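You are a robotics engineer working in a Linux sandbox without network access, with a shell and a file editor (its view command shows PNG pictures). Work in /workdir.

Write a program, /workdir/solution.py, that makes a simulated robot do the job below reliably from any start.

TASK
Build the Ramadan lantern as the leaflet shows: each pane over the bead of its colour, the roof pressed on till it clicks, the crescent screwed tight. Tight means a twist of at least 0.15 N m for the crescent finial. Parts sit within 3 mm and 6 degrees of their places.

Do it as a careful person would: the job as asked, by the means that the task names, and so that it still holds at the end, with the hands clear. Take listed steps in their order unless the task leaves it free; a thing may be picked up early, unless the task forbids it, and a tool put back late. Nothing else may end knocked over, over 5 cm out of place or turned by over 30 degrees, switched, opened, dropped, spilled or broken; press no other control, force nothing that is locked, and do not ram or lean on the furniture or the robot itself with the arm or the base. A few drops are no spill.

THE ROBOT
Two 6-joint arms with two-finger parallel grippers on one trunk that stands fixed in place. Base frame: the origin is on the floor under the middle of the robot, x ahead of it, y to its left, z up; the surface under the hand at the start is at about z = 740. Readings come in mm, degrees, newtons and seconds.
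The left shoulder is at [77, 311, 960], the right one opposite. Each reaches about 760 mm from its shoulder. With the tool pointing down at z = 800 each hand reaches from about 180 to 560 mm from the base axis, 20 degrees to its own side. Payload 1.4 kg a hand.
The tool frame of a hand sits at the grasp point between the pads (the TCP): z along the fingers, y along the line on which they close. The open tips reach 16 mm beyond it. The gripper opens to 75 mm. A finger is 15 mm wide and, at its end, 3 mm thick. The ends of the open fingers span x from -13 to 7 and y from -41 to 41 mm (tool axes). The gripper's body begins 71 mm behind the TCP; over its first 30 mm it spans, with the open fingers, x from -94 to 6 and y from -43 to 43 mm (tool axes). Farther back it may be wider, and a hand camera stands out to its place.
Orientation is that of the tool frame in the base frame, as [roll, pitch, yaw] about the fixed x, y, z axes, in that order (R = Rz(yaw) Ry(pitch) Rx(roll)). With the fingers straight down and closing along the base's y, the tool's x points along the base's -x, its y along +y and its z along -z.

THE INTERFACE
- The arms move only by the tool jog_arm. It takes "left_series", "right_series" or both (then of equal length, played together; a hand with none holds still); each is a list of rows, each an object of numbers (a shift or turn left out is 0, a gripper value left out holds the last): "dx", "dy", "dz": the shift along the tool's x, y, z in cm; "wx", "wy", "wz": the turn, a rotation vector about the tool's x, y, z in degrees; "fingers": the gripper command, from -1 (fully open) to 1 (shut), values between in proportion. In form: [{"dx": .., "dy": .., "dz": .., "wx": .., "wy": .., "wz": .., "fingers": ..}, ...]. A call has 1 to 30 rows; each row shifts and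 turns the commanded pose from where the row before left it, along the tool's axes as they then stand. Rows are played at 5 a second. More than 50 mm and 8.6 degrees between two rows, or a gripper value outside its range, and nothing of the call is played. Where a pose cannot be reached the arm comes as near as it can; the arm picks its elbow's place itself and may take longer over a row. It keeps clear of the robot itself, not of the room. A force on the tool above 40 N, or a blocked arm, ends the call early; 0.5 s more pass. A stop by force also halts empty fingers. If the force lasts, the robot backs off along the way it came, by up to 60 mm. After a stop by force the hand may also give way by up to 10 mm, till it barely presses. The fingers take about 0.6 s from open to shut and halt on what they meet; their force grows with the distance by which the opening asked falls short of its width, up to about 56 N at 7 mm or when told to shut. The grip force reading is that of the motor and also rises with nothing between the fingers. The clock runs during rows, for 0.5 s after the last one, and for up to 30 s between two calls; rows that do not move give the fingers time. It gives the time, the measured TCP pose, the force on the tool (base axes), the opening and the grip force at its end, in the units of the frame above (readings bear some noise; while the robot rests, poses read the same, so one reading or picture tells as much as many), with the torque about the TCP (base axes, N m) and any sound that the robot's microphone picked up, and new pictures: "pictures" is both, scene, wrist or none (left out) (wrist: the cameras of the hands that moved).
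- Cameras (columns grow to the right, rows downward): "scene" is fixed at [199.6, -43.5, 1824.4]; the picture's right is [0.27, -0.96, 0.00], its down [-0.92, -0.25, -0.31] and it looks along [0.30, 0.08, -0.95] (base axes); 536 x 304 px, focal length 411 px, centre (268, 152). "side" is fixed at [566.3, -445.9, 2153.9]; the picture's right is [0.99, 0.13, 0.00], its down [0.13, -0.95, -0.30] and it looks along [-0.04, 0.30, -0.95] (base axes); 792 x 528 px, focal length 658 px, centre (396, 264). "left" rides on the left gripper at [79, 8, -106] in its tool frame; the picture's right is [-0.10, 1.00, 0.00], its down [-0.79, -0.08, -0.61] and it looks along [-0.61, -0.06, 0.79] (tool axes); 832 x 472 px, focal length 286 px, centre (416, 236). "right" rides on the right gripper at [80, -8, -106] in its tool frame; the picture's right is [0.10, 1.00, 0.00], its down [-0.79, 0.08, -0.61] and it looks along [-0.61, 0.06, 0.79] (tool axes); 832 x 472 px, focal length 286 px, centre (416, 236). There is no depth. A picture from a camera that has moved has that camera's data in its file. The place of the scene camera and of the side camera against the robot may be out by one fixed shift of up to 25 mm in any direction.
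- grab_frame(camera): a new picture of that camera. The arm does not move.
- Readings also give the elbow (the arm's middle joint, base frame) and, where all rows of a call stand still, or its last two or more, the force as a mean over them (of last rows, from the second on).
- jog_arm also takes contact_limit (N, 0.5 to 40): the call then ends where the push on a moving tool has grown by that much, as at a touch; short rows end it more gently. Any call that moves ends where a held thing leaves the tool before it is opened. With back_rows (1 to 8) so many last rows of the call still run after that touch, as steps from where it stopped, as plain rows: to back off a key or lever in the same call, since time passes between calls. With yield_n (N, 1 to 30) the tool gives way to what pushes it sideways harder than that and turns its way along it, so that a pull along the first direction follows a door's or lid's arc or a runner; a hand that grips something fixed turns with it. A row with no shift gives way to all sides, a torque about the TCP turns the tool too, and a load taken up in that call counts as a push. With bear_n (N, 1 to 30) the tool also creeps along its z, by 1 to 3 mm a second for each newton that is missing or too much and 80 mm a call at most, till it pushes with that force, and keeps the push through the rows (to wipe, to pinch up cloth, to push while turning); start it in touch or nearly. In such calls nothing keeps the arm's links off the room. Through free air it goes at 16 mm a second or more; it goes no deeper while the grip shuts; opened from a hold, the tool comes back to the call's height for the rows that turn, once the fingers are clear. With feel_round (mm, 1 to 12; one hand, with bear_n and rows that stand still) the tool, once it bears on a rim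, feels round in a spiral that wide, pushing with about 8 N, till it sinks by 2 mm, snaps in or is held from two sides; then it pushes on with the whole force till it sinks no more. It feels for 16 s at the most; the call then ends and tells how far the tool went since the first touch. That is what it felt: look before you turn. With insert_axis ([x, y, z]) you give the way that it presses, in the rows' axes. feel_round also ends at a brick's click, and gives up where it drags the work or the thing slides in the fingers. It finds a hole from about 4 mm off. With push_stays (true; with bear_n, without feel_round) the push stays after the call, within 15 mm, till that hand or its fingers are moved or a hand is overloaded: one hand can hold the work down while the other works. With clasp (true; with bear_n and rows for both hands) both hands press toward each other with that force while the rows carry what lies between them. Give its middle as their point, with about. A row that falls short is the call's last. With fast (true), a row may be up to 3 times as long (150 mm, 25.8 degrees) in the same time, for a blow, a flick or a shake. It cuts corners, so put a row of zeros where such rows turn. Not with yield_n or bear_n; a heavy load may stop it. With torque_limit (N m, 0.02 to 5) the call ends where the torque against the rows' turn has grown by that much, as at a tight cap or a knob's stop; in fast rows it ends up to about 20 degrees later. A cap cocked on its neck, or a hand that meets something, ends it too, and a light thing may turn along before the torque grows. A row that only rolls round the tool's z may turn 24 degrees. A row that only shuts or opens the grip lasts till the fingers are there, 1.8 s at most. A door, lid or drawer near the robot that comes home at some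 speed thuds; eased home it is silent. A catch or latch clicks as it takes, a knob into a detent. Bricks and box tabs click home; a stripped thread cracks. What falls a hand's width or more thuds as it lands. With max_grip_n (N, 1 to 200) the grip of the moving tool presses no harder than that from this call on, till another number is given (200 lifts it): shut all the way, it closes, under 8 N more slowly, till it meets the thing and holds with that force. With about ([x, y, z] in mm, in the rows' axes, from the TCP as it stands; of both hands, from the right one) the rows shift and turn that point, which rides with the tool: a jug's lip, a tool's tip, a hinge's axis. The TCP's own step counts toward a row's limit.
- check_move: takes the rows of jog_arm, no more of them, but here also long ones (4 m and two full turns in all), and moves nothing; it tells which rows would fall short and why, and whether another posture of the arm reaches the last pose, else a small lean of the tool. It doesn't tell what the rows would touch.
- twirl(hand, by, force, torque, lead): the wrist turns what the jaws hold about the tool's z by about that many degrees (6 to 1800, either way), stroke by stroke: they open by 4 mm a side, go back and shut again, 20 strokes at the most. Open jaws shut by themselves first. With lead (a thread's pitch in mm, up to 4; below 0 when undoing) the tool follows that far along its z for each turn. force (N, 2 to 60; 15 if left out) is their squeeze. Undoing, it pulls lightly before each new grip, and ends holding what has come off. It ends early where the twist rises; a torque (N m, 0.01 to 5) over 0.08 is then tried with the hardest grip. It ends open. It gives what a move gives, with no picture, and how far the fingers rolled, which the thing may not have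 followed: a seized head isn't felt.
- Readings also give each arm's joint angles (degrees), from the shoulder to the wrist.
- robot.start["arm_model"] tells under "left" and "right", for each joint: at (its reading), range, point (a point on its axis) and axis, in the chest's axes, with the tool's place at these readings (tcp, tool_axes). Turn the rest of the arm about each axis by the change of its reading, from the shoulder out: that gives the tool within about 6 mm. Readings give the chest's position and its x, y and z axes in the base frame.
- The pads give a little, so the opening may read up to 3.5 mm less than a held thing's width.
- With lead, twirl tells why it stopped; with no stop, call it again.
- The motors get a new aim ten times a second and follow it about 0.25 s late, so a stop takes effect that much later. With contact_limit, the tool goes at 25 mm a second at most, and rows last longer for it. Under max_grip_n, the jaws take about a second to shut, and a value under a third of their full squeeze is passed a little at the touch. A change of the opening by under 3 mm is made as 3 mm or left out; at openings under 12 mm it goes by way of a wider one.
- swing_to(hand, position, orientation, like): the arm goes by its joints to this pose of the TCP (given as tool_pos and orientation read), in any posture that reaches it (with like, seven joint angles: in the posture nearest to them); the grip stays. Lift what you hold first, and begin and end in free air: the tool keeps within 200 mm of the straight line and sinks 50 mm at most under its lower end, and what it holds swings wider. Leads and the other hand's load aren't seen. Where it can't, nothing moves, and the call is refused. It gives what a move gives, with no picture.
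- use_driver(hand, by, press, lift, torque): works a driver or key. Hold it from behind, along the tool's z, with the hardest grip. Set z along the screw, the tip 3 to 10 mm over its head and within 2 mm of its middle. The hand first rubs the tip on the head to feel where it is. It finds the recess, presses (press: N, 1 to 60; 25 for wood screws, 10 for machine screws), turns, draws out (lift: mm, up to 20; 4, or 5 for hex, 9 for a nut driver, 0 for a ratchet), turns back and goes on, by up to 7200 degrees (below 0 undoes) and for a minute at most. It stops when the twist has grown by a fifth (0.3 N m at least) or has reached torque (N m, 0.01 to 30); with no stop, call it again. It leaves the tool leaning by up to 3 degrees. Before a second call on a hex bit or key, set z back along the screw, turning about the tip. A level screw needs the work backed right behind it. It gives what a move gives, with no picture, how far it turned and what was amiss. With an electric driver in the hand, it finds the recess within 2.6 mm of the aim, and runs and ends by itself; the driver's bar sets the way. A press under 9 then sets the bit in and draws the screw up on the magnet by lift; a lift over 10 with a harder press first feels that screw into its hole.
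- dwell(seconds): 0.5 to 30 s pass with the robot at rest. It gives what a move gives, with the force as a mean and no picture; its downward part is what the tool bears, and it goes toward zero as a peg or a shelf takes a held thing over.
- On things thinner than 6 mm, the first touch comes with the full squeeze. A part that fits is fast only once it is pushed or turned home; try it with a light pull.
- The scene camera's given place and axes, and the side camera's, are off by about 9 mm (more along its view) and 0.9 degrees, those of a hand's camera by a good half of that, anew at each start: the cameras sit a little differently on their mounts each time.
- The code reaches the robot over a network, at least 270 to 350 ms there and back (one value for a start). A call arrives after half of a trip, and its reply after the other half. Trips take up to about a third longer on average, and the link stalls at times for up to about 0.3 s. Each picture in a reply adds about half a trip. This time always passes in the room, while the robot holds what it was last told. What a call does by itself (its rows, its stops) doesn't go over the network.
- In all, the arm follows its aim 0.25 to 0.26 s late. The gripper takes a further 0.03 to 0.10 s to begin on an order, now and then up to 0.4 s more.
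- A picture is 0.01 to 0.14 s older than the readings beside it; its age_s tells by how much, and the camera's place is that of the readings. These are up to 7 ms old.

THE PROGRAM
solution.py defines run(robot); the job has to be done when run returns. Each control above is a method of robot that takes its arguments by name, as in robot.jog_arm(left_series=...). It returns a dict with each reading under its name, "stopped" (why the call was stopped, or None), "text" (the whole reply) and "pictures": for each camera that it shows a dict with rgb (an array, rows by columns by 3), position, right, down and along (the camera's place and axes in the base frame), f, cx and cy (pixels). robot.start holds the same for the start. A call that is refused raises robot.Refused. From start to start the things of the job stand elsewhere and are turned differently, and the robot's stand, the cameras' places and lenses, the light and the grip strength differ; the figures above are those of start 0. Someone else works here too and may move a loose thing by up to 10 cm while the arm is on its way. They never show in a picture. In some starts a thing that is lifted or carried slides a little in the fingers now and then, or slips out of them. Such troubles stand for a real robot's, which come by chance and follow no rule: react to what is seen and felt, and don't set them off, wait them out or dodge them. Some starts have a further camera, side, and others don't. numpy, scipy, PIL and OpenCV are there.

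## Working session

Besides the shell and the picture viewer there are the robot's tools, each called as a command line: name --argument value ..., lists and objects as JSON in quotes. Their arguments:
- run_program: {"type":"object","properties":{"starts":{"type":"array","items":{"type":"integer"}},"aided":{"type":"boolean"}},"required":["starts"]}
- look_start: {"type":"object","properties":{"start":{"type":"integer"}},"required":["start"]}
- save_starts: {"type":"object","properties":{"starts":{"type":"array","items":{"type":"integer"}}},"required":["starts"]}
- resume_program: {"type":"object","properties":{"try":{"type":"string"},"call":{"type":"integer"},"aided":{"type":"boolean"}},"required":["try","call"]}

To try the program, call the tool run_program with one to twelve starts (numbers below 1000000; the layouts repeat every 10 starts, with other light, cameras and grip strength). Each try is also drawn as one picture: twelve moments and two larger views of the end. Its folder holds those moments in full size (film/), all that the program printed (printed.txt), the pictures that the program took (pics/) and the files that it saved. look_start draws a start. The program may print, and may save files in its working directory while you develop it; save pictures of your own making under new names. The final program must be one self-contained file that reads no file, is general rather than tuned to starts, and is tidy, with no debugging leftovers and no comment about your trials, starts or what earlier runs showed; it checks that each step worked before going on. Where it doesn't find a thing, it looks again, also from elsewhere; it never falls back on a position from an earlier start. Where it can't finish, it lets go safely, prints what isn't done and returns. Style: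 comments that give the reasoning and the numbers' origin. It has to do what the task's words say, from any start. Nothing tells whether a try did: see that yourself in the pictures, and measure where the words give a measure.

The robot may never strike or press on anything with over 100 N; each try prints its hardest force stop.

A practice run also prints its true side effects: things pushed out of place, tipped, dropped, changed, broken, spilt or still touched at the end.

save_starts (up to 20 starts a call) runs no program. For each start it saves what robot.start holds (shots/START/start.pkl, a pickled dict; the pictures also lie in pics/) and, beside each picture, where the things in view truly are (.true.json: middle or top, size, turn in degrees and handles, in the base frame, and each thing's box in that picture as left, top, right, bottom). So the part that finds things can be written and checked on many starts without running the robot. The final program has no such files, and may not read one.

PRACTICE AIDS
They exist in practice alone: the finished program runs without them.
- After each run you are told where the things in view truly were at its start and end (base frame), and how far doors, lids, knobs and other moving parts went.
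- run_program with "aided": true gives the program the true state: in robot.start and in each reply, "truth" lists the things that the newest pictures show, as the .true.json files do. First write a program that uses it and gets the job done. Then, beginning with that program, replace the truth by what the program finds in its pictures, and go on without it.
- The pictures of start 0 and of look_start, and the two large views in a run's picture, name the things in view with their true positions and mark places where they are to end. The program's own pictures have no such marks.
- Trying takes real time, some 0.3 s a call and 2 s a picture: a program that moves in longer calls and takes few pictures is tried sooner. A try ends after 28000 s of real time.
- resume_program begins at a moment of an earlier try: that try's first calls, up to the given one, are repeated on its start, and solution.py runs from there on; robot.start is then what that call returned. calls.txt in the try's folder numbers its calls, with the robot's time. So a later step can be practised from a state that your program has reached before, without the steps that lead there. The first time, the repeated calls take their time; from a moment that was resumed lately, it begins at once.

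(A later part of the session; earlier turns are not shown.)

```bash
cd /workdir/dev; cat src/d_arm.py
```

```text
# ---------------------------------------------------------------- one arm

# Link sizes from robot.start["arm_model"]: the shoulder stands 20 off the first axis, the forearm is
# bent by 13.76 degrees, and the TCP lies 44.5 beside the last axis.
SHOULDER_OUT, UPPER_ARM, FOREARM, FOREARM_BEND, WRIST, HAND, TCP_ASIDE = 20, 264, 252.2, 13.76, 74, 166.1, 44.5
JOINT_MIDDLES, JOINT_SPANS = np.array([0, 30, 0, 0, 0, 0]), np.array([120, 88, 165, 88, 88, 118])
# Friction leaves each joint about this far behind its command (degrees, command less reading at rest).
FRICTION = np.array([0.22, 0.52, 0.46, 0.33, 0.28, 0.26])
STIFFNESS = np.array([80, 80, 80, 10, 10, 10])  # N m per radian, from the force and the lag when pressing
WRIST_POINT = np.array([-TCP_ASIDE, 0, -HAND])
OPEN = 75.0
# The corners of the gripper's body, from the task, and of the camera's housing.
BULK = np.array([*itertools.product((-94, -44, 6), (-43, 0, 43), (-71, -101)),
                 *apply(shift(80, 0, -106) @ ry(-37.6), list(itertools.product((-24, 24), (-32, 0, 32), (-30, 4))))])


PAD = np.array([(-7, 0, 15), (5, 0, 15), (0, 0, 8), (0, 0, 0)])  # points between the pads, from the tips to the TCP


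def fingers(width):
    """Points on both fingers: first the eight corners of their tips, then some along their slanting edges."""
    outline = [(6, 0, 16), (-8, 0, 16), (6, 3, 16), (-8, 3, 16)]
    for z in range(-8, -60, -10):
        outline += [(0.66 * z - 18, 4, z), (9, 3, z), (9, 3 - 0.3 * z, z)]
    return np.array([(x, side * (y + width / 2), z) for x, y, z in outline for side in (1, -1)])


def off_stand(T):
    """How far the hand at T is ahead of the bound at which check_move begins to warn of the robot's body."""
    x, _, z = apply(T, BULK).T
    return (x + np.maximum(z - 900, 0)).min() - 150


class Arm:
    """Moves one hand by its true pose.

    Joints here are heading, shoulder, elbow, wrist pitch, wrist yaw and roll, with the same signs for both arms.
    """

    def __init__(self, robot, side):
        self.robot, self.side = robot, side
        self.left = 1 if side == 'left' else -1
        self.base = np.array([60.6, 300.0 * self.left, 960.0])
        right, along = unit([-0.0975 * self.left, 0.995, 0]), unit([-0.609, -0.0597 * self.left, 0.791])
        self.mount = axes(right, np.cross(along, right), along, [79.5, 8 * self.left, -106.5])
        self.errors = np.zeros(9)                   # see flex()
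        self.lag = np.array([-FRICTION, FRICTION])  # command less reading after a turn backward, and forward
        self.sightings, self.casts = [], []
        self.part = None                            # what it holds
        self.gripped = self.held = None             # that part's pose in the tool's axes: as expected, and as last seen
        self.hold_score = 1.0                       # how well the expected one has fitted
        self.load_seen = True                       # whether the last picture showed it
        self.heard = ''
        self.read(robot.start)
        self.aim = self.reading

    # -- kinematics

    def pose_of(self, q):
        T = shift(*self.base) @ rz(q[0]) @ shift(SHOULDER_OUT) @ ry(q[1]) @ shift(0, 0, UPPER_ARM)
        T = T @ ry(q[2] - FOREARM_BEND) @ shift(0, 0, FOREARM) @ ry(q[3] + FOREARM_BEND) @ shift(0, 0, WRIST)
        return T @ rx(-q[4]) @ rz(q[5]) @ shift(TCP_ASIDE, 0, HAND)

    def joints_of(self, T):
        """The joints for a tool pose, and by how much the arm could stretch farther."""
        wrist = apply(T, WRIST_POINT) - self.base
        local = rz(-heading(wrist)) @ T
        yaw = math.degrees(math.asin(clamp(local[1, 2])))
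        pitch = math.atan2(local[0, 2], local[2, 2]) % (2 * math.pi)
        out = math.hypot(*wrist[:2]) - SHOULDER_OUT - WRIST * math.sin(pitch)
        up = wrist[2] - WRIST * math.cos(pitch)
        bend = math.acos(clamp((out ** 2 + up ** 2 - UPPER_ARM ** 2 - FOREARM ** 2) / (2 * UPPER_ARM * FOREARM)))
        lean = math.atan2(out, up) - math.atan2(FOREARM * math.sin(bend), UPPER_ARM + FOREARM * math.cos(bend))
        shoulder, elbow, pitch = math.degrees(lean), math.degrees(bend) + FOREARM_BEND, math.degrees(pitch)
        roll = heading((rx(yaw) @ ry(-pitch) @ local)[:, 0])
        q = np.array([heading(wrist), shoulder, elbow, pitch - shoulder - elbow, yaw, roll])
        return q, UPPER_ARM + FOREARM - math.hypot(out, up)

    def flex(self, q, errors):
        """True less read joints: an offset each, and a give that grows with gravity's lever."""
        upper, fore, hand = np.sin(np.radians([q[1], q[1] + q[2] - FOREARM_BEND, q[1] + q[2] + q[3]]))
        levers = np.array([0.6 * upper + 0.45 * fore + 0.15 * hand, 0.75 * fore + 0.25 * hand, hand])
        return errors[:6] + np.array([0, *errors[6:] * (levers - 0.6), 0, 0])

    def true_pose(self, q, errors=None):
        return self.pose_of(q + self.flex(q, self.errors if errors is None else errors))

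    def joints_for(self, T):
        """What the joints read when the tool truly stands at T."""
        q = self.joints_of(T)[0]
        return q - self.flex(q - self.flex(q, self.errors), self.errors)

    def room(self, T):
        """What is left at a true pose to the nearest limit: mm of stretch, degrees of a joint or mm to the stand."""
        q, stretch = self.joints_of(T)
        return min(stretch - 4, (JOINT_SPANS - abs(q - self.flex(q, self.errors) - JOINT_MIDDLES)).min(), off_stand(T))

    def ease(self, T):
        """How well a pose suits the arm; below zero it is out of reach."""
        room = self.room(T)
        return room if room < 2 else min(room, 20) * (1 - abs(self.joints_of(T)[0][4:]).sum() / 500)

    def jacobian(self, point, q):
        """How a point given in the tool's axes moves, in mm for a degree of each joint."""
        return np.array([apply(self.true_pose(q + d), point) - apply(self.true_pose(q - d), point) for d in np.eye(6) / 2]).T

    def big_joints(self, point, offset, q):
        """The step of the three big joints that moves a point of the tool by an offset."""
        rates = self.jacobian(point, q)[:, :3]
        return np.r_[np.linalg.solve(rates.T @ rates + np.eye(3), rates.T @ offset), 0, 0, 0]

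    def nearest(self, T):
        """The joint readings for a true pose. Where a joint cannot go that far, the TCP still keeps its place."""
        q, low, high = self.joints_for(T), JOINT_MIDDLES - JOINT_SPANS - 1.0, JOINT_MIDDLES + JOINT_SPANS + 1.0
        low[2] = FOREARM_BEND + 12  # short of the stretched elbow, where the arm's own solver falters
        if (np.clip(q, low, high) != q).any():
            for _ in range(5):
                q = np.clip(q, low, high)
                q += self.big_joints(ZERO, (T - self.true_pose(q))[:3, 3], q)
        return np.clip(q, low, high)

    @property
    def tool(self):
        return self.true_pose(self.q)

    @property
    def command(self):
        return self.joints_of(self.aim)[0]

    # -- talking to the robot

    def read(self, reply):
        roll, pitch, yaw = reply[self.side + '_orientation']
        self.reply = reply
        self.reading = shift(*reply[self.side + '_tool_pos']) @ rz(yaw) @ ry(pitch) @ rx(roll)
        self.q = self.joints_of(self.reading)[0]  # finer than the joint readings, which are rounded
        self.width = reply[self.side + '_width']
        self.heard += ' '.join(line for line in reply['text'].splitlines() if 'heard' in line)

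    def regain_aim(self):
        """Rows are steps from the commanded pose, so after a mishap that is set anew to where the hand has come to rest."""
        place, turned, joints = (self.reply[f'{self.side}_{name}'] for name in ('tool_pos', 'orientation', 'joint angles'))
        with contextlib.suppress(self.robot.Refused):
            self.read(self.robot.swing_to(hand=self.side, position=place, orientation=turned, like=joints))

    def play(self, commands, width=None, **options):
        """Sends joint commands as rows, 30 to a call. Returns whether a limit given in the options ended them."""
        for first in range(0, len(commands), 30):
            rows, aim = [], self.aim
            for pose in map(self.pose_of, commands[first:first + 30]):
                x = amounts(inverse(aim) @ pose) / [10, 10, 10, 1, 1, 1]
                rows.append(dict(zip(('dx', 'dy', 'dz', 'wx', 'wy', 'wz'), map(float, x))))
                aim = pose
            if width is not None:
                rows[0]['fingers'] = 1 - 2 * float(width) / OPEN
            sent = {name: value for name, value in options.items() if first + 30 >= len(commands) or name != 'pictures'}
            try:
                self.read(self.robot.jog_arm(**{self.side + '_series': rows}, **sent))
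            except self.robot.Refused as refusal:
                raise Failed(str(refusal)) from refusal
            self.aim = aim
            trouble = self.reply['stopped'] or ('out of reach' in self.reply['text'] and 'the arm fell short')
            if trouble:
                self.aim = self.reading
                if 'amount asked' in trouble:
                    return True
                self.regain_aim()
                raise Failed(trouble)
            if self.part and self.width < self.part.width - 8:
                raise Failed('it slipped out of the fingers')
        return False

    def bridge(self, command, least=1):
        """Rows from the present command to this one; a row takes 50 mm and 8.6 degrees at most."""
        x = amounts(inverse(self.aim) @ self.pose_of(command))
        return list(np.linspace(self.command, command, 1 + least + int(max(norm(x[:3]) / 40, norm(x[3:]) / 7)))[1:])

    def follow(self, path, pace=1.0, **options):
        """Runs through a fine list of joint readings, leading each joint by its lag."""
        path = np.array([self.q, *path])
        poses = [self.pose_of(q) for q in path]
        moves = np.array([amounts(inverse(a) @ b) for a, b in zip(poses, poses[1:])])
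        # A row is filled to about three quarters; the rest is left for the lead.
        cost = np.maximum(np.linalg.norm(moves[:, :3], axis=1) / 34, np.linalg.norm(moves[:, 3:], axis=1) / 6.5)
        along = np.r_[0, np.cumsum(cost / pace + 1e-6)]
        # Slower rows at both ends keep the soft arm from swinging.
        speeds = np.r_[0.45, np.ones(max(0, math.ceil(along[-1] - 0.75))), 0.3]
        times = np.r_[0, np.cumsum(speeds)] / speeds.sum() * along[-1]
        rows = np.array([np.interp(times, along, joint) for joint in path.T]).T
        lead, commands, aim = np.clip(self.command - self.q, *self.lag), [], self.aim
        for before, after in zip(rows, rows[1:]):
            lead = np.where(abs(after - before) > 0.02, np.where(after > before, *self.lag[::-1]), lead)
            commands += self.bridge(after + lead)
            self.aim = self.pose_of(commands[-1])
        self.aim = aim
        stopped = self.play(commands + commands[-1:] * ('pictures' in options), **options)
        # A picture is older than its readings, so the arm has to be at rest; nearly stretched, it creeps for a second.
        if 'pictures' in options and (self.q[2] < 45 or abs(self.command - self.q).max() > 1.3):
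            self.play([self.command] * 2, pictures='wrist')
        if not stopped and pace > 0.35:  # slower moves may end in touch; the others tell how far gravity drags
            missed = np.where(np.ptp(path, axis=0) > 1.5, path[-1] - self.q, 0)
            self.lag += 0.3 * np.clip(missed, -0.6, 0.6)
        return stopped

    def go(self, *targets, **options):
        """Straight lines through true tool poses; the wrist turns by its joints, so it never winds up."""
        path, q, points = [], self.q, self.points()
        for target in targets:
            if self.room(target) < -1:
                raise Failed('a pose is out of reach')
            start, end = self.true_pose(q), self.joints_for(target)
            lows = [apply(T, points)[:, 2].min() for T in (start, target)]
            for f in np.linspace(0, 1, 13)[1:-1]:
                T = self.true_pose(q + f * (end - q))
                T[:3, 3] = (start + f * (target - start))[:3, 3]
                # As the hand turns, none of its corners may dip or swing toward the stand.
                T[2, 3] += max(0, np.interp(f, (0, 1), lows) - apply(T, points)[:, 2].min())
                T[0, 3] += max(0, -1 - off_stand(T))
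                path.append(self.nearest(T))
            path.append(end)
            q = end
        return self.follow(path, **options)

    def hold(self, **options):
        self.play([self.command], **options)

    def nudge(self, point, offset):
        """Moves a point of the tool a few mm by the three big joints alone, as the wrist's float in their friction.

        The step counts from the readings, so against something firm it builds up little force.
        """
        move = self.big_joints(point, offset, self.q)
        turning, way = abs(move) > 0.05, (move > 0).astype(int)
        aim = self.q + move
        self.play(self.bridge(np.where(turning, aim + self.lag[way, range(6)], self.command), 2))
        self.lag[way, range(6)] += np.where(turning, 0.45 * np.clip(aim - self.q, -0.5, 0.5), 0)
        self.lag = self.lag.mean(0) + np.outer([-1, 1], np.clip((self.lag[1] - self.lag[0]) / 2, 0.08, 0.9))

    def settle(self, point, target, within=0.7):
        """Brings a point of the tool onto a target in free air; its height matters less."""
        for _ in range(6):
            error = target - apply(self.tool, point)
            error[2] -= np.clip(error[2], -1, 1)
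            if norm(error) < within:
                return
            self.nudge(point, error)

    def sink(self, point, target):
        """Lowers a point of the tool in steps, steering it over the target. Returns how far above that it ends."""
        lag, gaps = self.lag.copy(), []
        for _ in range(16):
            error = target - apply(self.tool, point)
            gaps.append(-error[2])
            if gaps[-1] < 0.8 or (len(gaps) > 3 and gaps[-4] - gaps[-1] < 1.2):
                break
            self.nudge(point, np.clip(error - 0.5 * UP, [-2, -2, -3], 2))
        self.lag = lag  # what was learnt in touch does not hold in free air
        return gaps[-1]

    def press(self, point, force):
        """Builds up a force at a point of the tool by commanding each joint as far ahead as its spring needs."""
        torque = np.degrees(self.jacobian(point, self.q)).T @ force / 1000
        self.play(self.bridge(self.q + self.lag.mean(0) + np.degrees(torque / STIFFNESS), 3))

    def let_go(self, width):
        self.part = None
        self.hold(width=width)

    def still_holds(self):
        """Gives the fingers time to shut. If the part is gone they open again, as they may have caught it by a stud."""
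        self.read(self.robot.dwell(seconds=1.5))
        if self.width < self.part.width - 8:
            self.let_go(self.part.opening)
        return bool(self.part)

    def points(self):
        """Points all round the hand and its load, in the tool's axes."""
        load = apply(self.held, self.part.shape.marks[::4, 0]) if self.part else ZERO[None]
        return np.r_[BULK, fingers(OPEN), load]

    # -- the hand's camera

    def view(self):
        """The newest picture from where the hand stands, taking one if the last reply had none."""
        if self.side not in (self.reply.get('pictures') or {}):
            self.reply['pictures'] = self.robot.grab_frame(camera=self.side)['pictures']
        picture = self.reply['pictures'][self.side]
        self.casts.append(colour_cast(picture['rgb']))
        view = View(picture, self.tool @ self.mount, np.median(self.casts, axis=0))
        view.blockers.append((hand_shape(self.width), self.tool))
        return view

    def find_camera(self):
        """The camera sits up to a centimetre off its given place; the fingers in its picture tell where."""
        for width in (50, 30, None):
            view, hand = self.view(), hand_shape(self.width)
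            view.blockers = []
            starts = [shift(x, y, z) for x in (-4, 4) for y in (-5, 0, 5) for z in (-5, 5)]
            fit = best_fit(view.fit(hand, self.tool @ s, 8, (6, 6, 6, 0.4, 0.4, 0.4), solid=False) for s in starts)
            if fit.score > 0.7:
                self.mount = inverse(fit.pose) @ view.camera
                return
            self.hold(width=width)
        print(f'The {self.side} fingers do not show clearly; going by the given place of their camera.')

    def calibrate(self, seen, info, group):
        """Refits the joints' errors with one more sighting of the frame, which stands level on the table.

        seen is its pose against the camera; sightings of one group show it at the same place.
        """
        noise = np.linalg.inv(info + 1e-6 * np.eye(6)) + np.diag([1, 1, 1, 0.06, 0.06, 0.06])
        self.sightings.append((self.q, self.mount @ seen, np.linalg.cholesky(np.linalg.inv(noise)).T, group))
        places = {g: self.true_pose(q) @ T for q, T, _, g in self.sightings}

        def misfit(x):
            out = [x[:9] / [0.5, 2, 2, 2.5, 2.5, 2.5, 1.5, 1.5, 1.5]]  # the task gives 2 to 6 degrees in all
            for q, T, weight, g in self.sightings:
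                dx, dy, yaw = x[9:].reshape(-1, 3)[list(places).index(g)]
                level = shift(places[g][0, 3] + dx, places[g][1, 3] + dy, TABLE) @ rz(heading(places[g][:, 0]) + yaw)
                out.append(weight @ amounts(inverse(level) @ self.true_pose(q, x[:9]) @ T))
            return np.concatenate(out)

        self.errors = least_squares(misfit, np.r_[self.errors, np.zeros(3 * len(places))], loss='soft_l1',
                                    f_scale=2, ftol=1e-3).x[:9]
```

```bash
cd /workdir/dev; sed -n 1,380p src/e_job.py
```

```text
# ---------------------------------------------------------------- the parts

ROUND = tuple(range(0, 360, 15))


def stances(shape, height, yaws=(0,), tilts=(0,), rolls=(0,)):
    """Poses of a shape with its middle over the origin, so high above the table."""
    return [shift(0, 0, TABLE + height) @ rz(yaw) @ ry(tilt) @ rz(roll) @ shift(*-shape.middle)
            for yaw in yaws for tilt in tilts for roll in rolls]


@dataclass(eq=False)
class Part:
    shape: Shape
    side: int               # 1 or -1: whether it is looked for on the left or on the right first
    rests: list             # (shape as it shows, stances, doubt): first as it is laid out, then as it may fall
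    grips: tuple            # the TCP's height on it, best first
    width: float            # what the fingers read on it
    opening: float
    force: float
    pitches: tuple          # of the tool against its axis, as suit it best; 180 is straight down
    tilts: tuple            # in which it can be set down
    entry: float            # its foot's height in the lantern where it first has to fit
    sure: float = 0.65      # the least score of a fit that is trusted; the plainer the shape, the more it needs
    bite: float = 9         # how far below that it is surely in
    fence: float = 0        # the height in the lantern that the fingertips must stay above
    slide: float = 0        # from how high above its seat it is guided well enough to slide down by itself
    turns: tuple = ROUND    # about its axis, that leave it the same
    sides: tuple = ROUND    # from which it can be gripped


# The boards are 12 thick. Loose parts lie on them, beside them or across an edge, so they are sought at half that.
LOOSE = (8, 8, 8, 20, 20, 25)
CANDLE_PART = Part(CANDLE, 1, [(HELD_UP_CANDLE, stances(CANDLE, 55), (8, 8, 8, 4, 4, 1)),
                               (CANDLE, stances(CANDLE, 16, ROUND, (90,)) + stances(CANDLE, 30, ROUND[::2], (65,)), LOOSE)],
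                   grips=(76,), width=19.5, opening=44, force=15, pitches=(160,), tilts=(0, 90, -90), entry=46, sure=0.75, slide=12)
# A pane is taken by the upper corners of its rim, which stand over the posts till it is three quarters in.
PANE_PARTS = {colour: Part(pane, 1, [(RACKED_PANES[colour], stances(pane, 63, range(0, 180, 12)), (8, 8, 8, 4, 4, 8)),
                                     (pane, stances(pane, 8, ROUND, (90,), (90,)) + stances(pane, 30, ROUND, (65,), (90,))
                                      + stances(pane, 48, ROUND, (35,), (90,)), LOOSE)],
                           grips=(96, 84, 70), width=51, opening=68, force=20, pitches=(155,), tilts=(90, -90, 45, -45), entry=POST_TOP, sure=0.6,
                           fence=POST_TOP + 3, slide=78, turns=(0, 180), sides=(90, 270)) for colour, pane in PANES.items()}
ROOF_PART = Part(ROOF, -1, [(ROOF, stances(ROOF, 65, range(0, 60, 8)), (15, 15, 15, 8, 8, 8)),
                            (ROOF, stances(ROOF, 32, ROUND, (118,), (0, 30)), LOOSE)],
                 grips=(58,), width=46.5, opening=70, force=200, pitches=(165,), tilts=(0, 118, -118), entry=POST_TOP, bite=5, turns=ROUND[::4])
DOME_PART = Part(DOME, -1, [(DOME, stances(DOME, 29) + stances(DOME, 29, ROUND[::3], (21,)), (8, 8, 8, 12, 12, 1)),
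                            (DOME, stances(DOME, 31, ROUND[::2], (86, 140)) + stances(DOME, 27, tilts=(180,)), (8, 8, 8, 20, 20, 1))],
                 grips=(19,), width=55.5, opening=75, force=25, pitches=(150,), tilts=(0, 86, -86), entry=ROOF_SEAT + STUD_TIP)
FINIAL_PART = Part(FINIAL, -1, [(FINIAL, stances(FINIAL, 15, range(0, 360, 20), (90, 112), (0, 55, 90, 125)), LOOSE),
                                (FINIAL, stances(FINIAL, 33, ROUND[:12:2]), LOOSE)],
                   grips=(8,), width=23.6, opening=46, force=40, pitches=(110, 250), tilts=(0, 90, -90), entry=ROOF_SEAT + STUD_TIP)


# ---------------------------------------------------------------- the job

CLUTTER = TABLE + 130  # nothing that is laid out stands higher than the frame's posts
RAILS = TABLE + 32     # the top of the panes' rack
# Where the left arm looks for things; the right arm's places mirror them. The table stands between two walls,
# so none of them takes the wrist farther out than the hands are at the start.
STATIONS = ((490, 330), (520, 400), (500, 150), (320, 220), (350, 380), (590, 300), (420, 0))
# Here, with one face toward the left shoulder, that arm reaches all six faces and both arms reach the crescent.
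WORKPLACE = shift(303, 18, TABLE) @ rz(40)
MEETING = np.array([370, 0, TABLE + 240])  # where one hand passes a pane to the other, above all that stands about
LIFT, HOVER = 35, 20  # clear of the rack's slots, which are 20 deep; and over the place where a part enters
SECOND_AIMS = ((0, 0), (0, 0), (1.6, 0), (-1.6, 0), (0, 1.4), (0, -1.4), (3, 0), (-3, 0))


def outlook(target, distance, azimuth, elevation):
    """The tool pose whose camera sees a point from so far, in the part of its picture that the fingers leave free."""
    return shift(*target) @ rz(azimuth) @ ry(90 + elevation) @ shift(0, 0, -distance) @ ry(17) @ shift(-80, 0, 106)


def higher(T, rise):
    return shift(0, 0, rise) @ T


def end_over(part, pose):
    return pose @ about(part.shape.middle, ry(180))


class Job:
    def __init__(self, robot):
        self.left, self.right = Arm(robot, 'left'), Arm(robot, 'right')
        self.arm = self.right            # the one at work; the other is parked, unless it holds out a pane
        self.lantern = copy.copy(FRAME)  # grows as parts are put on
        self.top = POST_TOP
        self.frame = None                # where the lantern stands
        self.stand = 0                   # counts its moves
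        self.beads = np.zeros((3, 3))    # how often each pair of faces showed each colour
        self.last_place = None           # where the part in work was last known to be
        self.dice = np.random.default_rng(0)
        self.spilt = set()               # the kinds of which one may have fallen
        self.tried = []                  # the tool's poses in which it has reached for the part in work
        self.doubts = 0                  # how often the present grip on it has left too little to be seen
        self.neighbours = []             # (shape, pose) of what stands near a fallen part

    # -- getting about

    def raised(self, T, height):
        """T with hand and load above a height, drawn back and tipped as far as the arm needs to reach that."""
        arm, points = self.arm, self.arm.points()
        if apply(T, points)[:, 2].min() > height:
            return T
        outward, q, ways = unit([*(T[:2, 3] - arm.base[:2]), 0]), arm.joints_of(T)[0], []
        for eased in (1, 0.85, 0.7, 0.4):  # a wrist near its limits is straightened on the way
            start = axes(*arm.pose_of(q * [1, 1, 1, 1, eased, eased])[:3, :3].T, T[:3, 3])
            for back, tip in itertools.product((0, 40, 80, 130), (0, 10, -15, 20, -30, 30, 45)):
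                way = shift(*-outward * back) @ about(T[:3, 3], turn(*np.cross(outward, UP) * tip)) @ start
                ways.append(higher(way, height - apply(way, points)[:, 2].min()))
                if arm.room(ways[-1]) > 4:
                    return ways[-1]
        return max(ways, key=arm.room)

    def travel(self, target, **options):
        """Goes up, across and down to a pose."""
        height = CLUTTER
        if self.frame is not None:
            line = np.linspace(self.arm.tool[:2, 3], target[:2, 3], 20)
            if np.linalg.norm(line - self.frame[:2, 3], axis=1).min() < 220:  # the hand reaches 130 about its TCP
                height = max(height, TABLE + self.top)
        self.arm.go(self.raised(self.arm.tool, height + 18), self.raised(target, height + 18), target, **options)

    def park(self):
        self.travel(shift(260, 1.2 * self.arm.base[1], 1030) @ ry(160))

    @property
    def other(self):
        return self.right if self.arm is self.left else self.left

    def use(self, arm):
        """Changes arms. Each sees the lantern up to 2 cm from where the other does, so the new one looks for itself."""
        if arm is not self.arm:
            self.park()
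            self.arm = arm
            if self.frame is not None:
                self.get_bearings()

    @contextlib.contextmanager
    def other_at_work(self):
        """Lends the work to the other arm for a few moves."""
        self.arm = self.other
        try:
            yield
        finally:
            self.arm = self.other

    def gap(self, T, points=BULK):
        """How near the hand's body at T, and further points of the tool, come to the lantern and the neighbours."""
        gaps = [np.inf]
        for shape, pose in self.neighbours + [(self.lantern, self.frame)] * (self.frame is not None):
            seen = inverse(pose) @ T
            if norm((T - pose)[:2, 3]) < 300:
                gaps += [shape.gaps(apply(seen, points)).min(), BODY.gaps(apply(inverse(seen), shape.points())).min()]
        return min(gaps)

    def view(self):
        """The newest picture of the work; a part in the fingers is measured in it."""
        arm, view = self.arm, self.arm.view()
        if arm.part:
            self.measure_load(view)
            view.blockers.append((arm.part.shape, arm.tool @ arm.held))
        return view

    def measure_load(self, view):
        """Finds the part in the fingers. It may have slid down, or swung about the line of the grip."""
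        arm, tool, dice = self.arm, self.arm.tool, np.random.default_rng(0)

        def fit(T):
            return view.fit(arm.part.shape, T, 4, (2, 1.5, 2, 2, 5, 3), pivot=inverse(T) @ tool)

        best = first = fit(tool @ arm.gripped)
        if first.score < min(0.93, arm.hold_score - 0.04):
            scatter = (3, 0, 3, 0, 8, 0) if first.score > 0.4 else (8, 0, 8, 0, 12, 0)
            fits = [fit(higher(tool @ step(dice.normal(0, 1, 6) * scatter) @ arm.gripped, -slid))
                    for slid in (-5, 0, 6, 12, 18) * 12]
            found = best_fit(f for f in fits if f.count > 0.8 * first.count)
            if found.score > max(0.5, first.score + 0.03):
                arm.gripped = inverse(tool) @ found.pose
                best = fit(found.pose)
            arm.hold_score = max(best.score, 0.6)
        if best.score > 0.5:
            arm.held = inverse(tool) @ best.pose
        arm.load_seen = best.score > 0.35
        log('held', best.score, best.count, best is first, amounts(arm.held @ inverse(arm.gripped)))

    def look_at(self, point, distance, azimuth=0.0, elevation=55):
        """Takes a picture of a point, as nearly from the side asked as reach and the things about allow."""
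        arm, points = self.arm, self.arm.points()
        changes = sorted(itertools.product((0, 30, 60, 100, 150), (0, -12, 12, -24, 24, 35), (0, 0.3, 0.6, 1)),
                         key=lambda change: change[0] / 60 + abs(change[1]) / 12 + change[2] * (abs(azimuth) + 1) / 20)
        for farther, steeper, less in changes:
            T = outlook(point, distance + farther, heading(point - arm.base) + azimuth * (1 - less), elevation + steeper)
            if arm.part:  # the load fills the picture's middle
                T = T @ shift(0, 0.4 * distance * arm.left, 0)
            if arm.room(T) > 6 and apply(T, points)[:, 2].min() > CLUTTER + 10 and self.gap(T, points) > 30:
                self.travel(T, width=None if arm.part else 6, pictures='wrist')
                return self.view()
        return None

    # -- the frame

    def level(self, T):
        """A seen pose of the lantern stood upright on the table. Its top, where the work is, keeps its place."""
        return shift(*apply(T, self.top * UP)[:2], TABLE) @ rz(heading(T[:, 0]))

    def find_lantern(self, view, guess, radius=120):
        """The lantern in a picture: at the guess, or else wherever it has been moved within the radius."""
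        fit = view.refit(self.lantern, guess, (8, 8, 8, 2, 2, 3), good=0.72, tries=4)
        if fit.score < 0.72 or fit.count < 100:
            poses = view.search(self.lantern, stances(FRAME, POST_TOP / 2, range(0, 60, 6)), guess[:2, 3], radius)
            fits = [view.fit(self.lantern, T, 6, (20, 20, 20, 5, 5, 6)) for T in poses]
            found = best_fit(f for f in fits if f.count > 150 and angle(f.pose[:3, 2], UP) < 10)
            if found.score > max(0.64, fit.score + 0.05):
                # Its edges look the same every 60 degrees; beads and panes tell the faces apart.
                turns = [found.pose @ rz(a) for a in range(0, 360, 60)]
                pose = max(turns, key=lambda T: view.colours(self.lantern, T).sum() - angle(T[:3, 0], guess[:3, 0]) / 90)
                fit = view.fit(self.lantern, pose, 1.5)
        log('lantern', fit.score, fit.count, '' if fit.pose is None else show(fit.pose))
        if fit.score < (0.6 if fit.count >= 100 else 0.85) or fit.count < 50:  # a few edges have to fit all the better
            return NO_FIT
        if self.frame is not None and norm(fit.pose[:2, 3] - self.frame[:2, 3]) > 25:
            self.moved()
        self.frame = self.level(fit.pose)
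        return fit

    def follow_lantern(self, view):
        """The lantern's pose as a near picture shows it. With little of it in view, its last place counts for much."""
        fit = view.fit(self.lantern, self.frame, 4, (3.5, 3.5, 2.5, 0.8, 0.8, 1.5), pivot=shift(0, 0, self.top))
        log('follow', fit.score, fit.count, '' if fit.pose is None else show(fit.pose))
        if fit.count < 100:
            return fit.pose if fit.score > 0.65 else self.frame
        if fit.score < 0.65:
            stand, fit = self.stand, self.find_lantern(view, self.frame)
            if fit.pose is None:
                self.seek_lantern()
            if fit.pose is None or stand != self.stand:
                raise Failed('the lantern is not where it was')
        self.frame = self.level(fit.pose)
        return fit.pose

    def moved(self):
        self.stand += 1
        self.beads[:] = 0

    def seek_lantern(self):
        """Looks for the lantern from well above, first where it last stood, then all over the table's middle."""
        places = [] if self.frame is None else [self.frame[:2, 3]]
        for place in places + [(490, -50), (380, -50), (480, -200), (480, 120), (330, -150), (580, -50)]:
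            point = np.array([*place, TABLE + 60])
            view = self.look_at(point, 380, 0, 50)
            guess = shift(*place, TABLE) if self.frame is None else self.frame
            if view and self.find_lantern(view, guess, 200).score > 0.64:
                return
        raise Failed('the lantern frame was not found')

    def sight(self, azimuth, elevation, distance):
        """One more view of the frame, to learn the arm's errors and the beads' colours."""
        arm, view = self.arm, self.look_at(apply(self.frame, FRAME.middle), distance, azimuth, elevation)
        fit = self.find_lantern(view, self.frame) if view else NO_FIT
        if fit.pose is None:
            return self.seek_lantern()
        view.blockers.append((self.lantern, fit.pose))
        for face, colour in itertools.product(range(6), range(3)):
            self.beads[face % 3, colour] += view.share(bead(GLASS[colour]), fit.pose @ rz(60 * face))
        seen = inverse(view.camera) @ fit.pose
        arm.calibrate(seen, fit.info, self.stand)
        self.frame = self.level(arm.tool @ arm.mount @ seen)
        log('errors', arm.errors, show(arm.tool @ arm.mount @ seen))

    def get_bearings(self):
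        """Looks at the lantern; an arm needs three different views before its errors are known."""
        for view in ((0, 50, 320), (45 * self.arm.left, 45, 280), (-40 * self.arm.left, 60, 280))[:max(1, 3 - len(self.arm.sightings))]:
            self.sight(*view)

    def astray(self):
        """How far the frame stands from the workplace, and the turn that it lacks."""
        return norm((WORKPLACE - self.frame)[:3, 3]), wrap(heading(WORKPLACE[:, 0]) - heading(self.frame[:, 0]), 60)

    def plan_pull(self, arm):
        """The merit of an arm's best grasp on a post, that grasp, and how far toward the workplace it can pull.

        The fingers close across one face, between its outer lip and the next face's inner one. That is
        the post's narrowest width, 15, so it does not twist in them.
        """
        pull, options = (WORKPLACE - self.frame)[:3, 3], []
        for face, x, way, pitch in itertools.product(range(0, 360, 60), (27, -27), (0, 180), range(125, 171, 5)):
            grasp = rz(face) @ shift(x, 49.5, 112) @ rz(way) @ ry(pitch)
            T = self.frame @ grasp
            taking = min(arm.room(T), arm.room(higher(T, 45)), 12)
            if taking > 0:
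                taking = min(taking, self.gap(T))
                cost = 0.1 * angle(pull, T[:3, 3] - apply(self.frame, 112 * UP)) + 0.1 * angle(T[:3, 2], -UP)
                for share in (1, 0.4):
                    goal = shift(*share * pull) @ self.frame @ rz(share * self.astray()[1])
                    merit = min(taking, arm.room(goal @ grasp))
                    options.append((merit - 30 * (merit < 2) - cost - 12 * (1 - share), grasp, goal))
        return max(options, key=lambda option: option[0], default=(-np.inf, None, None))

    def draw_frame(self):
        """Pulls the frame by a post toward the workplace, with the arm that suits it better."""
        free = [arm for arm in (self.arm, self.other) if not arm.part]
        self.use(max(free, key=lambda arm: self.plan_pull(arm)[0] + 5 * (arm is self.arm)))
        arm = self.arm
        merit, grasp, goal = self.plan_pull(arm)
        log('merit', merit, arm.side)
        if grasp is None:
            raise Failed('the frame stands out of reach')
        self.travel(higher(self.frame @ grasp, 45), width=42, pictures='wrist')
        target = self.follow_lantern(self.view()) @ grasp
        arm.go(higher(target, 35), pace=0.4)
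        arm.settle(ZERO, target[:3, 3] + 35 * UP, 2)
        arm.go(target, pace=0.3)
        arm.hold(width=0, max_grip_n=200)
        try:
            if not 11 < arm.width < 19:
                raise Failed('the post was missed')
            held, end = inverse(arm.tool) @ self.frame, goal @ inverse(self.frame) @ arm.tool
            # Pulled flat, so high up, it would tip; an upward pull takes load off its leading edge.
            arm.go(higher(arm.tool, 12), higher(end, 12), pace=0.34)
            arm.go(end, pace=0.2)
            self.frame = self.level(arm.tool @ held)
        finally:
            self.moved()
            arm.let_go(42)
            arm.go(higher(arm.tool, 45))

    def bring_frame(self):
        for leeway in (1, 1, 1, 1.5, 2):
            if (np.abs(self.astray()) < leeway * np.array([20, 12])).all():
                return
            with self.retrying('bringing the frame near'):
                self.draw_frame()
            self.get_bearings()

    def set_up_frame(self):
        """Finds the frame, brings it in reach and returns the first of the two opposite faces for each colour."""
        self.use(self.right)
        self.seek_lantern()
        self.get_bearings()
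        self.bring_frame()
        self.use(self.right)
        for view in ((-60, 45, 280), (50, 65, 260), (10, 35, 300)):
            self.sight(*view)
        self.use(self.left)
        for view in ((20, 70, 230), (60, 45, 280), (-50, 65, 260), (0, 40, 280)):
            self.sight(*view)
            totals = sorted((self.beads[order, range(3)].sum(), order) for order in itertools.permutations(range(3)))
            if totals[-1][0] > totals[-2][0] + 1.5:
                log('beads', self.beads.round(1).tolist())
                return dict(zip(GLASS, totals[-1][1]))
        raise Failed('the beads could not be told apart')

    # -- finding a part

    def matches(self, view, rests, place, radius, known=None):
        """All fits of a part near a place, scored by edges and colour; known is a pose that it was seen in before."""
        ceiling = max(TABLE + 100, 0 if known is None else known[2, 3] + 80)
        for shape, poses, doubt in rests:
            starts = view.search(shape, poses, place, radius, 12)
            if known is not None and min(angle(T[:3, 2], known[:3, 2]) for T in poses) < 40:
                starts += [known, *view.search(shape, [shift(*-np.array(place)) @ known], place, radius, 1)]
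            for fit in (view.fit(shape, T, 6, doubt) for T in starts):
                middle = apply(fit.pose, shape.middle) if fit.count >= 45 else ZERO
                built_in = norm((middle - self.frame[:3, 3])[:2]) < 70 and not self.other.part
                if TABLE - 25 < middle[2] < ceiling and not built_in:
                    yield fit._replace(score=fit.score * min(1, view.share(shape, fit.pose) / 0.45) * min(1, fit.count / 70)
                                       - (known is not None) * max(0, norm(middle[:2] - place) - 25) / 100)

    def survey(self, views, middle):
        """Notes the parts that stand round a fallen one, so that the hand keeps clear of them."""
        self.neighbours, middles = [], [middle]
        for view, part in itertools.product(views, (*PANE_PARTS.values(), CANDLE_PART, ROOF_PART, DOME_PART)):
            for fit in self.matches(view, part.rests[:1], middle[:2], 150):
                place = apply(fit.pose, part.shape.middle)
                if fit.score > part.sure and min(norm(place - other) for other in middles) > 20:
                    self.neighbours.append((part.shape, fit.pose))
                    middles.append(place)
        log('neighbours', [(shape.name, show(T)) for shape, T in self.neighbours])
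```

```bash
cd /workdir/dev; sed -n 381,720p src/e_job.py
```

```text
    def spot(self, view, part, place, radius, fallen, known=None):
        """The part's best fit in a picture."""
        lantern = view.refit(self.lantern, self.frame, (12, 12, 12, 2, 2, 3), good=0.65, tries=6)
        view.blank(self.lantern, lantern.pose if lantern.score > 0.6 and lantern.count > 100 else self.frame)
        fits = list(self.matches(view, part.rests[:1 + fallen], place, radius, known))
        # Of two panes the nearer one comes first: it can be gripped more steeply, as the nearer face needs.
        good = [fit for fit in fits if fit.score > 0.8 and known is None and part.fence]
        if good:
            nearest = min(norm(fit.pose[:3, 3] - self.arm.base) for fit in good)
            fits = [fit for fit in good if norm(fit.pose[:3, 3] - self.arm.base) < nearest + 20]
        fit = best_fit(fits)
        if fit.score > 0 and (part.fence or part is CANDLE_PART):
            fit = fit._replace(pose=self.right_way_up(view, part, fit.pose, known))
        log('spot', part.shape.name, fit.score, fit.count, '' if fit.pose is None else show(fit.pose))
        return fit

    def right_way_up(self, view, part, pose, known):
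        """A pane's top is whichever end is higher; a fallen candle's is where the wick shows."""
        def merit(T):
            if part.fence or abs(T[2, 2]) > 0.9:
                return T[2, 2]
            wick = view.fit(WICK, T, 1.5, (0.5, 0.5, 0.5, 0.2, 0.2, 0.2))
            log('wick', wick.score, wick.count)
            return (wick.score if wick.count else 0.4) + (0 if known is None else 0.15 * T[:3, 2] @ known[:3, 2])

        return max(pose, end_over(part, pose), key=merit)

    def look_for(self, part, place, fallen):
        """Looks round a place from afar, and again from near by if something there is like the part."""
        far = self.look_at(np.array([*place, TABLE + 30]), 330)
        fit = self.spot(far, part, place, 240, fallen) if far else NO_FIT
        if fit.score < part.sure - 0.15:
            return None
        middle = apply(fit.pose, part.shape.middle)
        near = self.look_at(middle, 220, 0, 60)
        if near:
            fit = self.spot(near, part, middle[:2], 60 * fallen, fallen, fit.pose)
        if fit.score < part.sure:
            return None
        if fallen:
            self.survey(filter(None, (near, far)), apply(fit.pose, part.shape.middle))
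        return fit.pose

    def hunt(self, part):
        """Searches the table with one arm after the other. The one that finds the part in its reach stays at work."""
        side, seen = part.side, False
        if self.last_place is not None:
            side = self.last_place[1]
            self.spilt.add(part)
        for turn_round, arm in enumerate((self.left, self.right)[::1 if side > 0 else -1] * 2):
            self.use(arm)
            for place in [self.last_place] * (self.last_place is not None) + [(x, y * arm.left) for x, y in STATIONS]:
                # What is less likely comes second: a part that has fallen unnoticed, or the racked twin of a fallen pane.
                pose = self.look_for(part, place, (part in self.spilt) != (turn_round > 1))
                if pose is not None:
                    if any(ease > 0 for ease, *_ in self.grasps(part, pose)) or self.drags(part, pose):
                        return pose
                    self.last_place, seen = apply(pose, part.shape.middle)[:2], True
                    break
        raise Lost('it lies out of reach' if seen else 'it was not found')

    # -- choosing a grasp

    def release(self, part, seat, held):
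        """How well the arm manages to put a part in a seat, and how far above the seat it lets go."""
        T, hand = self.frame @ seat @ inverse(held), np.r_[BULK, fingers(part.opening)[8:], fingers(part.width)[8:]]
        entering = self.arm.ease(higher(T, part.entry + HOVER - seat[2, 3]))
        if part.fence:
            # It can only be steered in while the pads hold it and its foot shows between the picture's top and the fingers.
            _, down, ahead = apply(inverse(self.arm.mount), held[:3, 3])
            entering = min(entering, 78 + 100 * down / ahead, 27 - 100 * down / ahead, 10 * (7 - abs(inverse(held)[1, 3])))
        least = max(0, part.fence - apply(seat @ inverse(held), fingers(part.width))[:, 2].min())
        for rise in np.arange(least, max(least, part.slide) + 1, 12):  # the less it slides, the better
            merit = min(entering, self.arm.ease(higher(T, rise)), 20 - 0.3 * (rise - least))
            if merit > 0:
                merit = min(merit, 2 * self.gap(higher(T, rise), hand) - 6)
            if merit > 3 or entering < 0:
                break
        return merit, rise

    def best_turn(self, part, seat, held):
        """Of the turns in which the part fits its seat, the one that the arm manages best, and how well."""
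        return max(((self.release(part, seat @ rz(a), held)[0], seat @ rz(a)) for a in part.turns), key=lambda entry: entry[0])

    def ground(self, part, pose):
        """The height of what a part rests on."""
        return TABLE if self.other.part else apply(pose, part.shape.marks[:, 0])[:, 2].min()

    def grasps(self, part, pose, like=None):
        """The grasps that the arm can make on a part where it lies: ease, cost, kind, the grasp in its axes, its pose."""
        yield from self.grasps_from_above(part, pose, like)
        if part.fence and pose[2, 2] < 0.5:  # either end of a lying pane may become its top
            yield from self.grasps_from_above(part, end_over(part, pose), like)

    def grasps_from_above(self, part, pose, like):
        arm, hand, shut = self.arm, np.r_[BULK, fingers(part.opening)], fingers(part.width)
        floor = self.ground(part, pose)
        first = heading(pose[2]) if part.turns is ROUND else 0  # a round part can be gripped dead level
        for grip, side, pitch in itertools.product(part.grips, part.sides, range(50, 311, 5)):
            grasp = shift(0, 0, grip) @ rz(first + side) @ ry(pitch)
            T = pose @ grasp
            if T[2, 2] > -0.6:
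                continue
            # The tips reach 16 beyond the TCP, so on a low part the hand stays back.
            back = max(0, (floor + (0 if part.fence else 1.5) - apply(T, shut)[:, 2].min()) / -T[2, 2])
            T, grasp = T @ shift(0, 0, -back), grasp @ shift(0, 0, -back)
            if apply(T, BULK)[:, 2].min() < max(RAILS + 4, T[2, 3] + 10) or arm.room(T) < 2:
                continue
            if part.shape.gaps(apply(grasp, PAD)).min() > 2.5 or part.shape.gaps(apply(grasp, np.r_[BULK, shut[8:]])).min() < 0:
                continue
            gap = min(self.gap(higher(T, rise), hand) for rise in (0, 45, 90))
            cost = 0.15 * min(abs(pitch - best) for best in part.pitches) + 0.4 * back + 4 * part.grips.index(grip)
            if part.fence and back > 7:
                # The tips alone pinch it: best square on, not at its very end, and with the rest of it on the camera's side.
                cost = 0.6 * abs(wrap(pitch - 90, 180)) + 40 * (grip == part.grips[0]) + 12 * (pitch < 180)
            cost += 0.6 * max(0, 18 + 20 * bool(self.other.part) - gap)  # seen from another posture, things are 1 or 2 cm off
            cost += 0.15 * max(0, abs(apply(T, WRIST_POINT)[1]) - max(abs(T[1, 3]), 520))  # toward the wall
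            cost += 15 * sum(norm(amounts(inverse(tried) @ T) * [1, 1, 1, 0.4, 0.4, 0.4]) < 12 for tried in self.tried)
            if like is not None:
                cost += 0.1 * min(30, norm(amounts(inverse(like) @ T)[3:]))
            if gap > 6:
                yield min(arm.ease(T), arm.ease(higher(T, 45))), cost, (grip, side % part.turns[1], pitch), grasp, pose

    def plan(self, part, pose, seat, placings, like=None):
        """The merit of the grasp that best suits both where a part lies and its seat, that grasp, and the part's pose.

        Below zero it serves for taking only. placings keeps what was worked out for the seat.
        """
        options, best = self.grasps(part, pose, like), (-np.inf, None, pose)
        for taking, cost, key, grasp, pose in sorted(options, key=lambda option: option[1] - option[0]):
            if taking > 0 and 50 + taking - cost > best[0]:
                if key not in placings:
                    placings[key] = self.best_turn(part, seat, inverse(grasp))[0]
                merit = 50 + min(taking, placings[key]) - cost if placings[key] > 2 else taking - cost - 20
                best = max(best, (merit, grasp, pose), key=lambda entry: entry[0])
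        return best

    # -- taking a part and laying it down

    def come_over(self, part, pose, seat):
        """Brings the open hand over a part, looking again from there. Returns the part's pose and the one to grip it in."""
        arm, placings, target, gap = self.arm, {}, None, None
        try:
            for _ in range(6):
                merit, grasp, pose = self.plan(part, pose, seat, placings, target)
                if grasp is None:
                    raise Failed('it lies out of reach')
                target = pose @ grasp
                above = arm.tool[2, 3] - target[2, 3]
                off = amounts(inverse(arm.tool) @ higher(target, above))
                log('plan', merit, angle(grasp[:3, 2], UP), grasp[:3, 3], off)
                if gap == 22 and norm(off[:3]) < 6 and norm(off[3:]) < 6:
                    break
                if gap and norm(off[:3]) < 20 and norm(off[3:]) < 15:
                    gap = 22
                    arm.go(higher(target, max(gap, above - 8)), higher(target, gap), pace=0.5, pictures='wrist')
                else:
                    gap = 45
                    self.travel(higher(target, gap), width=part.opening, pictures='wrist')
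                self.last_place, view = apply(pose, part.shape.middle)[:2], arm.view()
                view.blockers += self.neighbours * bool(self.other.part)
                fit = self.spot(view, part, self.last_place, 0, True, pose)
                if fit.score < part.sure - 0.1:
                    raise Failed('it is no longer where it was')
                pose = fit.pose
        finally:
            self.tried += [target] * (target is not None)
        return pose, target

    def take(self, part, pose, seat):
        """Grips a part and lifts it, or takes it out of the other hand."""
        arm = self.arm
        pose, target = self.come_over(part, pose, seat)
        arm.go(higher(target, 15), pace=0.3)
        arm.settle(ZERO, target[:3, 3] + 14 * UP, 1.5)
        held = self.reach_down(part, pose, target)
        arm.hold(width=0, max_grip_n=part.force)
        log('grip', arm.width, apply(held, part.grips[0] * UP))
        if abs(arm.width - part.width) > 4:
            arm.let_go(part.opening)
            raise Failed('the fingers missed it')
        arm.part, arm.hold_score, self.doubts = part, 1.0, 0
        arm.held = arm.gripped = shift(0, -apply(held, part.grips[0] * UP)[1]) @ held  # the fingers centre it
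        if self.other.part:
            with self.other_at_work():
                self.arm.let_go(part.opening)
                self.arm.go(self.arm.tool @ shift(0, 0, -45), pace=0.4)
                self.park()
            self.neighbours = []
        else:
            arm.go(higher(arm.tool, LIFT), pace=0.25)

    def reach_down(self, part, pose, target):
        """Lowers the open fingers round a part. Returns where that then lies in the tool's axes."""
        arm = self.arm
        # A part that lies is hardly higher than the error in height, so there the tips go on till they touch.
        low = self.ground(part, pose) > apply(target, fingers(0))[:, 2].min() - 4
        extra = 8 * (low and part is not DOME_PART)
        short = arm.sink(ZERO, target[:3, 3] - extra * UP) - extra
        # A finger may have landed on a board's edge; close beside the part it gets past that.
        for aside in (0, 5, -5):
            if low and short > 5:
                arm.hold(width=part.width + 7)
                short = arm.sink(ZERO, apply(target, [0, aside, 0]) - extra * UP) - extra
        log('short', short, low)
        held = inverse(arm.tool) @ higher(pose, min(short, 4) * (extra > 0 and short > 1 - extra))  # a touch tells the height
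        if part.shape.gaps(apply(inverse(held), PAD)).min() > 6:
            raise Failed('something is in the way of the fingers')
        if low and part.fence:  # a flat pane is only 3 thick
            arm.press(ZERO, -6 * UP)
        return held

    def drags(self, part, pose):
        """The ways to draw a flat pane along by a fingertip: the tool's pose at the start, and the shift."""
        if not part.fence or abs(pose[2, 1]) < 0.95:
            return []
        arm, hand = self.arm, np.r_[BULK, fingers(0)]

        def leeway(T):
            return min(arm.room(T), arm.room(higher(T, 45)), self.gap(T, hand) - 6, apply(T, BULK)[:, 2].min() - RAILS)

        starts = (shift(*apply(pose, z * UP)) @ rz(way) @ ry(lean) @ rz(roll - way) @ ry(180) @ shift(0, 0, -16)
                  for z in (51, 20, 82) for lean in (0, 15, 30) for way in ROUND[::3][:1 + 7 * lean] for roll in (0, 50, -50, -100, 100))
        T = max(starts, key=lambda T: min(leeway(T), 20) - 0.2 * angle(T[:3, 2], -UP))
        moves = [shift(*apply(rz(way), [80, 0, 0])) for way in ROUND[::2]]
        return [(T, move) for move in moves if min(leeway(T), leeway(move @ T)) > 2 and self.gap(move @ T, 16 * UP[None]) > 50]

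    def drag(self, part, pose):
        """Draws a flat pane to where the table is free all round it, and toward where the arm works best."""
        arm, middle = self.arm, apply(pose, part.shape.middle) * [1, 1, 0] + TABLE * UP
        view = self.look_at(middle, 330, 0, 65) or self.view()

        def cost(way):
            spot = apply(way[1], middle)
            return view.clutter(spot, 70) + norm(spot[:2] - (380, 200 * arm.left)) / 800

        T, move = min(self.drags(part, pose), key=cost)
        log('drag', show(T), move[:2, 3])
        self.tried, self.last_place = [], apply(move, middle)[:2]
        self.travel(higher(T, 40), width=0)
        arm.go(higher(T, 14), pace=0.3)
        arm.sink(ZERO, T[:3, 3] - 10 * UP)
        pressing = higher(arm.tool, -10)  # about 4 N
        arm.go(pressing, move @ pressing, pace=0.3)
        arm.go(higher(arm.tool, 45), pace=0.3)

    def lay_aside(self, seat):
        """Sets the part down on a free spot, turned so that it can be taken anew to suit its seat."""
        arm, part, placings, ways = self.arm, self.arm.part, {}, []
        around = np.array([320, 230 * arm.left, TABLE])
        view = self.look_at(around, 330, 0, 65) or self.view()
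        view.blockers.append((self.lantern, self.frame))
        spots = sorted((around + (x, y, 0) for x in range(-40, 121, 40) for y in range(-120, 121, 40)),
                       key=lambda spot: view.clutter(spot, 55) + norm(spot - around) / 2000)
        level_grip = rz(90 - heading(inverse(arm.held)[:, 1])) @ shift(*-part.shape.middle)
        for rank, spot in enumerate(spots):
            if ways and rank >= 4:
                break
            for tilt, yaw in itertools.product(part.tilts, ROUND[::2]):
                lay = rz(yaw) @ ry(tilt) @ level_grip
                pose = shift(*spot[:2], TABLE - apply(lay, part.shape.points())[:, 2].min()) @ lay
                T = pose @ inverse(arm.held)
                lowest = min(apply(T, BULK), key=lambda point: point[2])
                if min(arm.room(T), arm.room(higher(T, 45)), self.gap(T) - 15, lowest[2] - TABLE - 15) > 4:
                    clutter = view.clutter(spot, 55) + view.clutter([*lowest[:2], TABLE], 55)
                    merit = abs(tilt) if part.fence else max(self.plan(part, pose, seat, placings)[0], -100)  # a pane ends flat
                    # A little chance keeps it from repeating a way that has not led on.
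                    ways.append((merit - 60 * clutter + self.dice.normal(0, 3), pose))
        if not ways:
            raise Failed('there is no way to set it down')
        merit, pose = max(ways, key=lambda way: way[0])
        log('aside', merit, show(pose))
        target = pose @ inverse(arm.held)
        self.travel(higher(target, 40))
        arm.go(higher(target, 16), pace=0.3)
        arm.sink(ZERO, target[:3, 3] - 20 * UP)
        self.last_place = apply(pose, part.shape.middle)[:2]
        arm.let_go(part.opening)
        arm.go(higher(arm.tool, 45), pace=0.5)

    def hand_over(self, seat):
        """Holds a pane out to the other hand, which takes it by its free end, with a grip that suits the seat."""
        giver, part, before, stand, placings = self.arm, self.arm.part, self.frame, self.stand, {}
        held = max(giver.held, end_over(part, giver.held), key=lambda T: norm(apply(T, PANE_HEIGHT * UP)))
        self.use(self.other)
        self.park()
        apart = shift(*(self.frame - before)[:3, 3] * (stand == self.stand))  # from the giver's places to the taker's

        def merit(pose):
            T = pose @ inverse(held)
            room = min(giver.room(T), giver.room(T @ shift(0, 0, -45)), apply(T, BULK)[:, 2].min() - CLUTTER)
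            self.neighbours = [(BODY, apart @ T), (hand_shape(part.width), apart @ T)]
            return self.plan(part, apart @ pose, seat, placings)[0] + 0.3 * min(room, 25) if room > 5 else -np.inf

        pose = max((shift(*MEETING) @ shift(0, y * giver.left) @ rz(yaw) @ rx(tilt) @ shift(*-part.shape.middle)
                    for y in (50, -30) for yaw in ROUND[::2] for tilt in range(-90, 91, 20)), key=merit)
        log('handover', merit(pose), show(pose))
        if merit(pose) == -np.inf:
            self.neighbours = []
            self.use(giver)
            return self.lay_aside(seat)
        self.last_place = MEETING[:2]
        with self.other_at_work():
            self.travel(pose @ inverse(held))
        self.take(part, apart @ giver.tool @ held, seat)

    # -- putting a part in its place

    def hover(self, part, seat):
        """Brings the part over its seat. Where hand and part hide the lantern, that is looked at from both sides first."""
        arm, rise = self.arm, part.entry - seat[2, 3] + HOVER
        over, stand, tops = higher(self.frame @ seat, rise) @ inverse(arm.held), self.stand, []
        self.travel(over, pictures='wrist')
        view = self.view()
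        if len(view.edges(self.lantern, self.frame)[0]) >= 110:
            return view

        def merit(offset):
            T = shift(*offset) @ over
            upper = view.edges(self.lantern, shift(*-offset) @ self.frame)[0][:, 2] > self.top - 110
            return upper.sum() - 0.6 * norm(offset) + 100 * min(0, arm.room(T) - 3, self.gap(T, arm.points()) - 12)

        for side in (0, 180):
            turns = heading(over[:, 1]) + side + np.arange(-75, 76, 25)
            offset = max((apply(rz(a), [r, 0, z]) for a in turns for r in (40, 65, 90) for z in (3, 20)), key=merit)
            log('aside', merit(offset), offset)
            if merit(offset) > -50:
                arm.go(over, shift(*offset) @ over, pictures='wrist')
                if self.find_lantern(self.view(), self.frame).pose is not None:
                    tops.append(self.frame[:2, 3])
        if not tops or stand != self.stand or norm(tops[0] - tops[-1]) > 7:
            self.seek_lantern()
            self.doubts += stand == self.stand
            raise Failed('the lantern is not where it was')
        self.frame = shift(*(tops[0] - tops[-1]) / 2) @ self.frame
        arm.go(higher(self.frame @ seat, rise) @ inverse(arm.held), pictures='wrist')
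        return self.view()

    def enter(self, part, seat):
```

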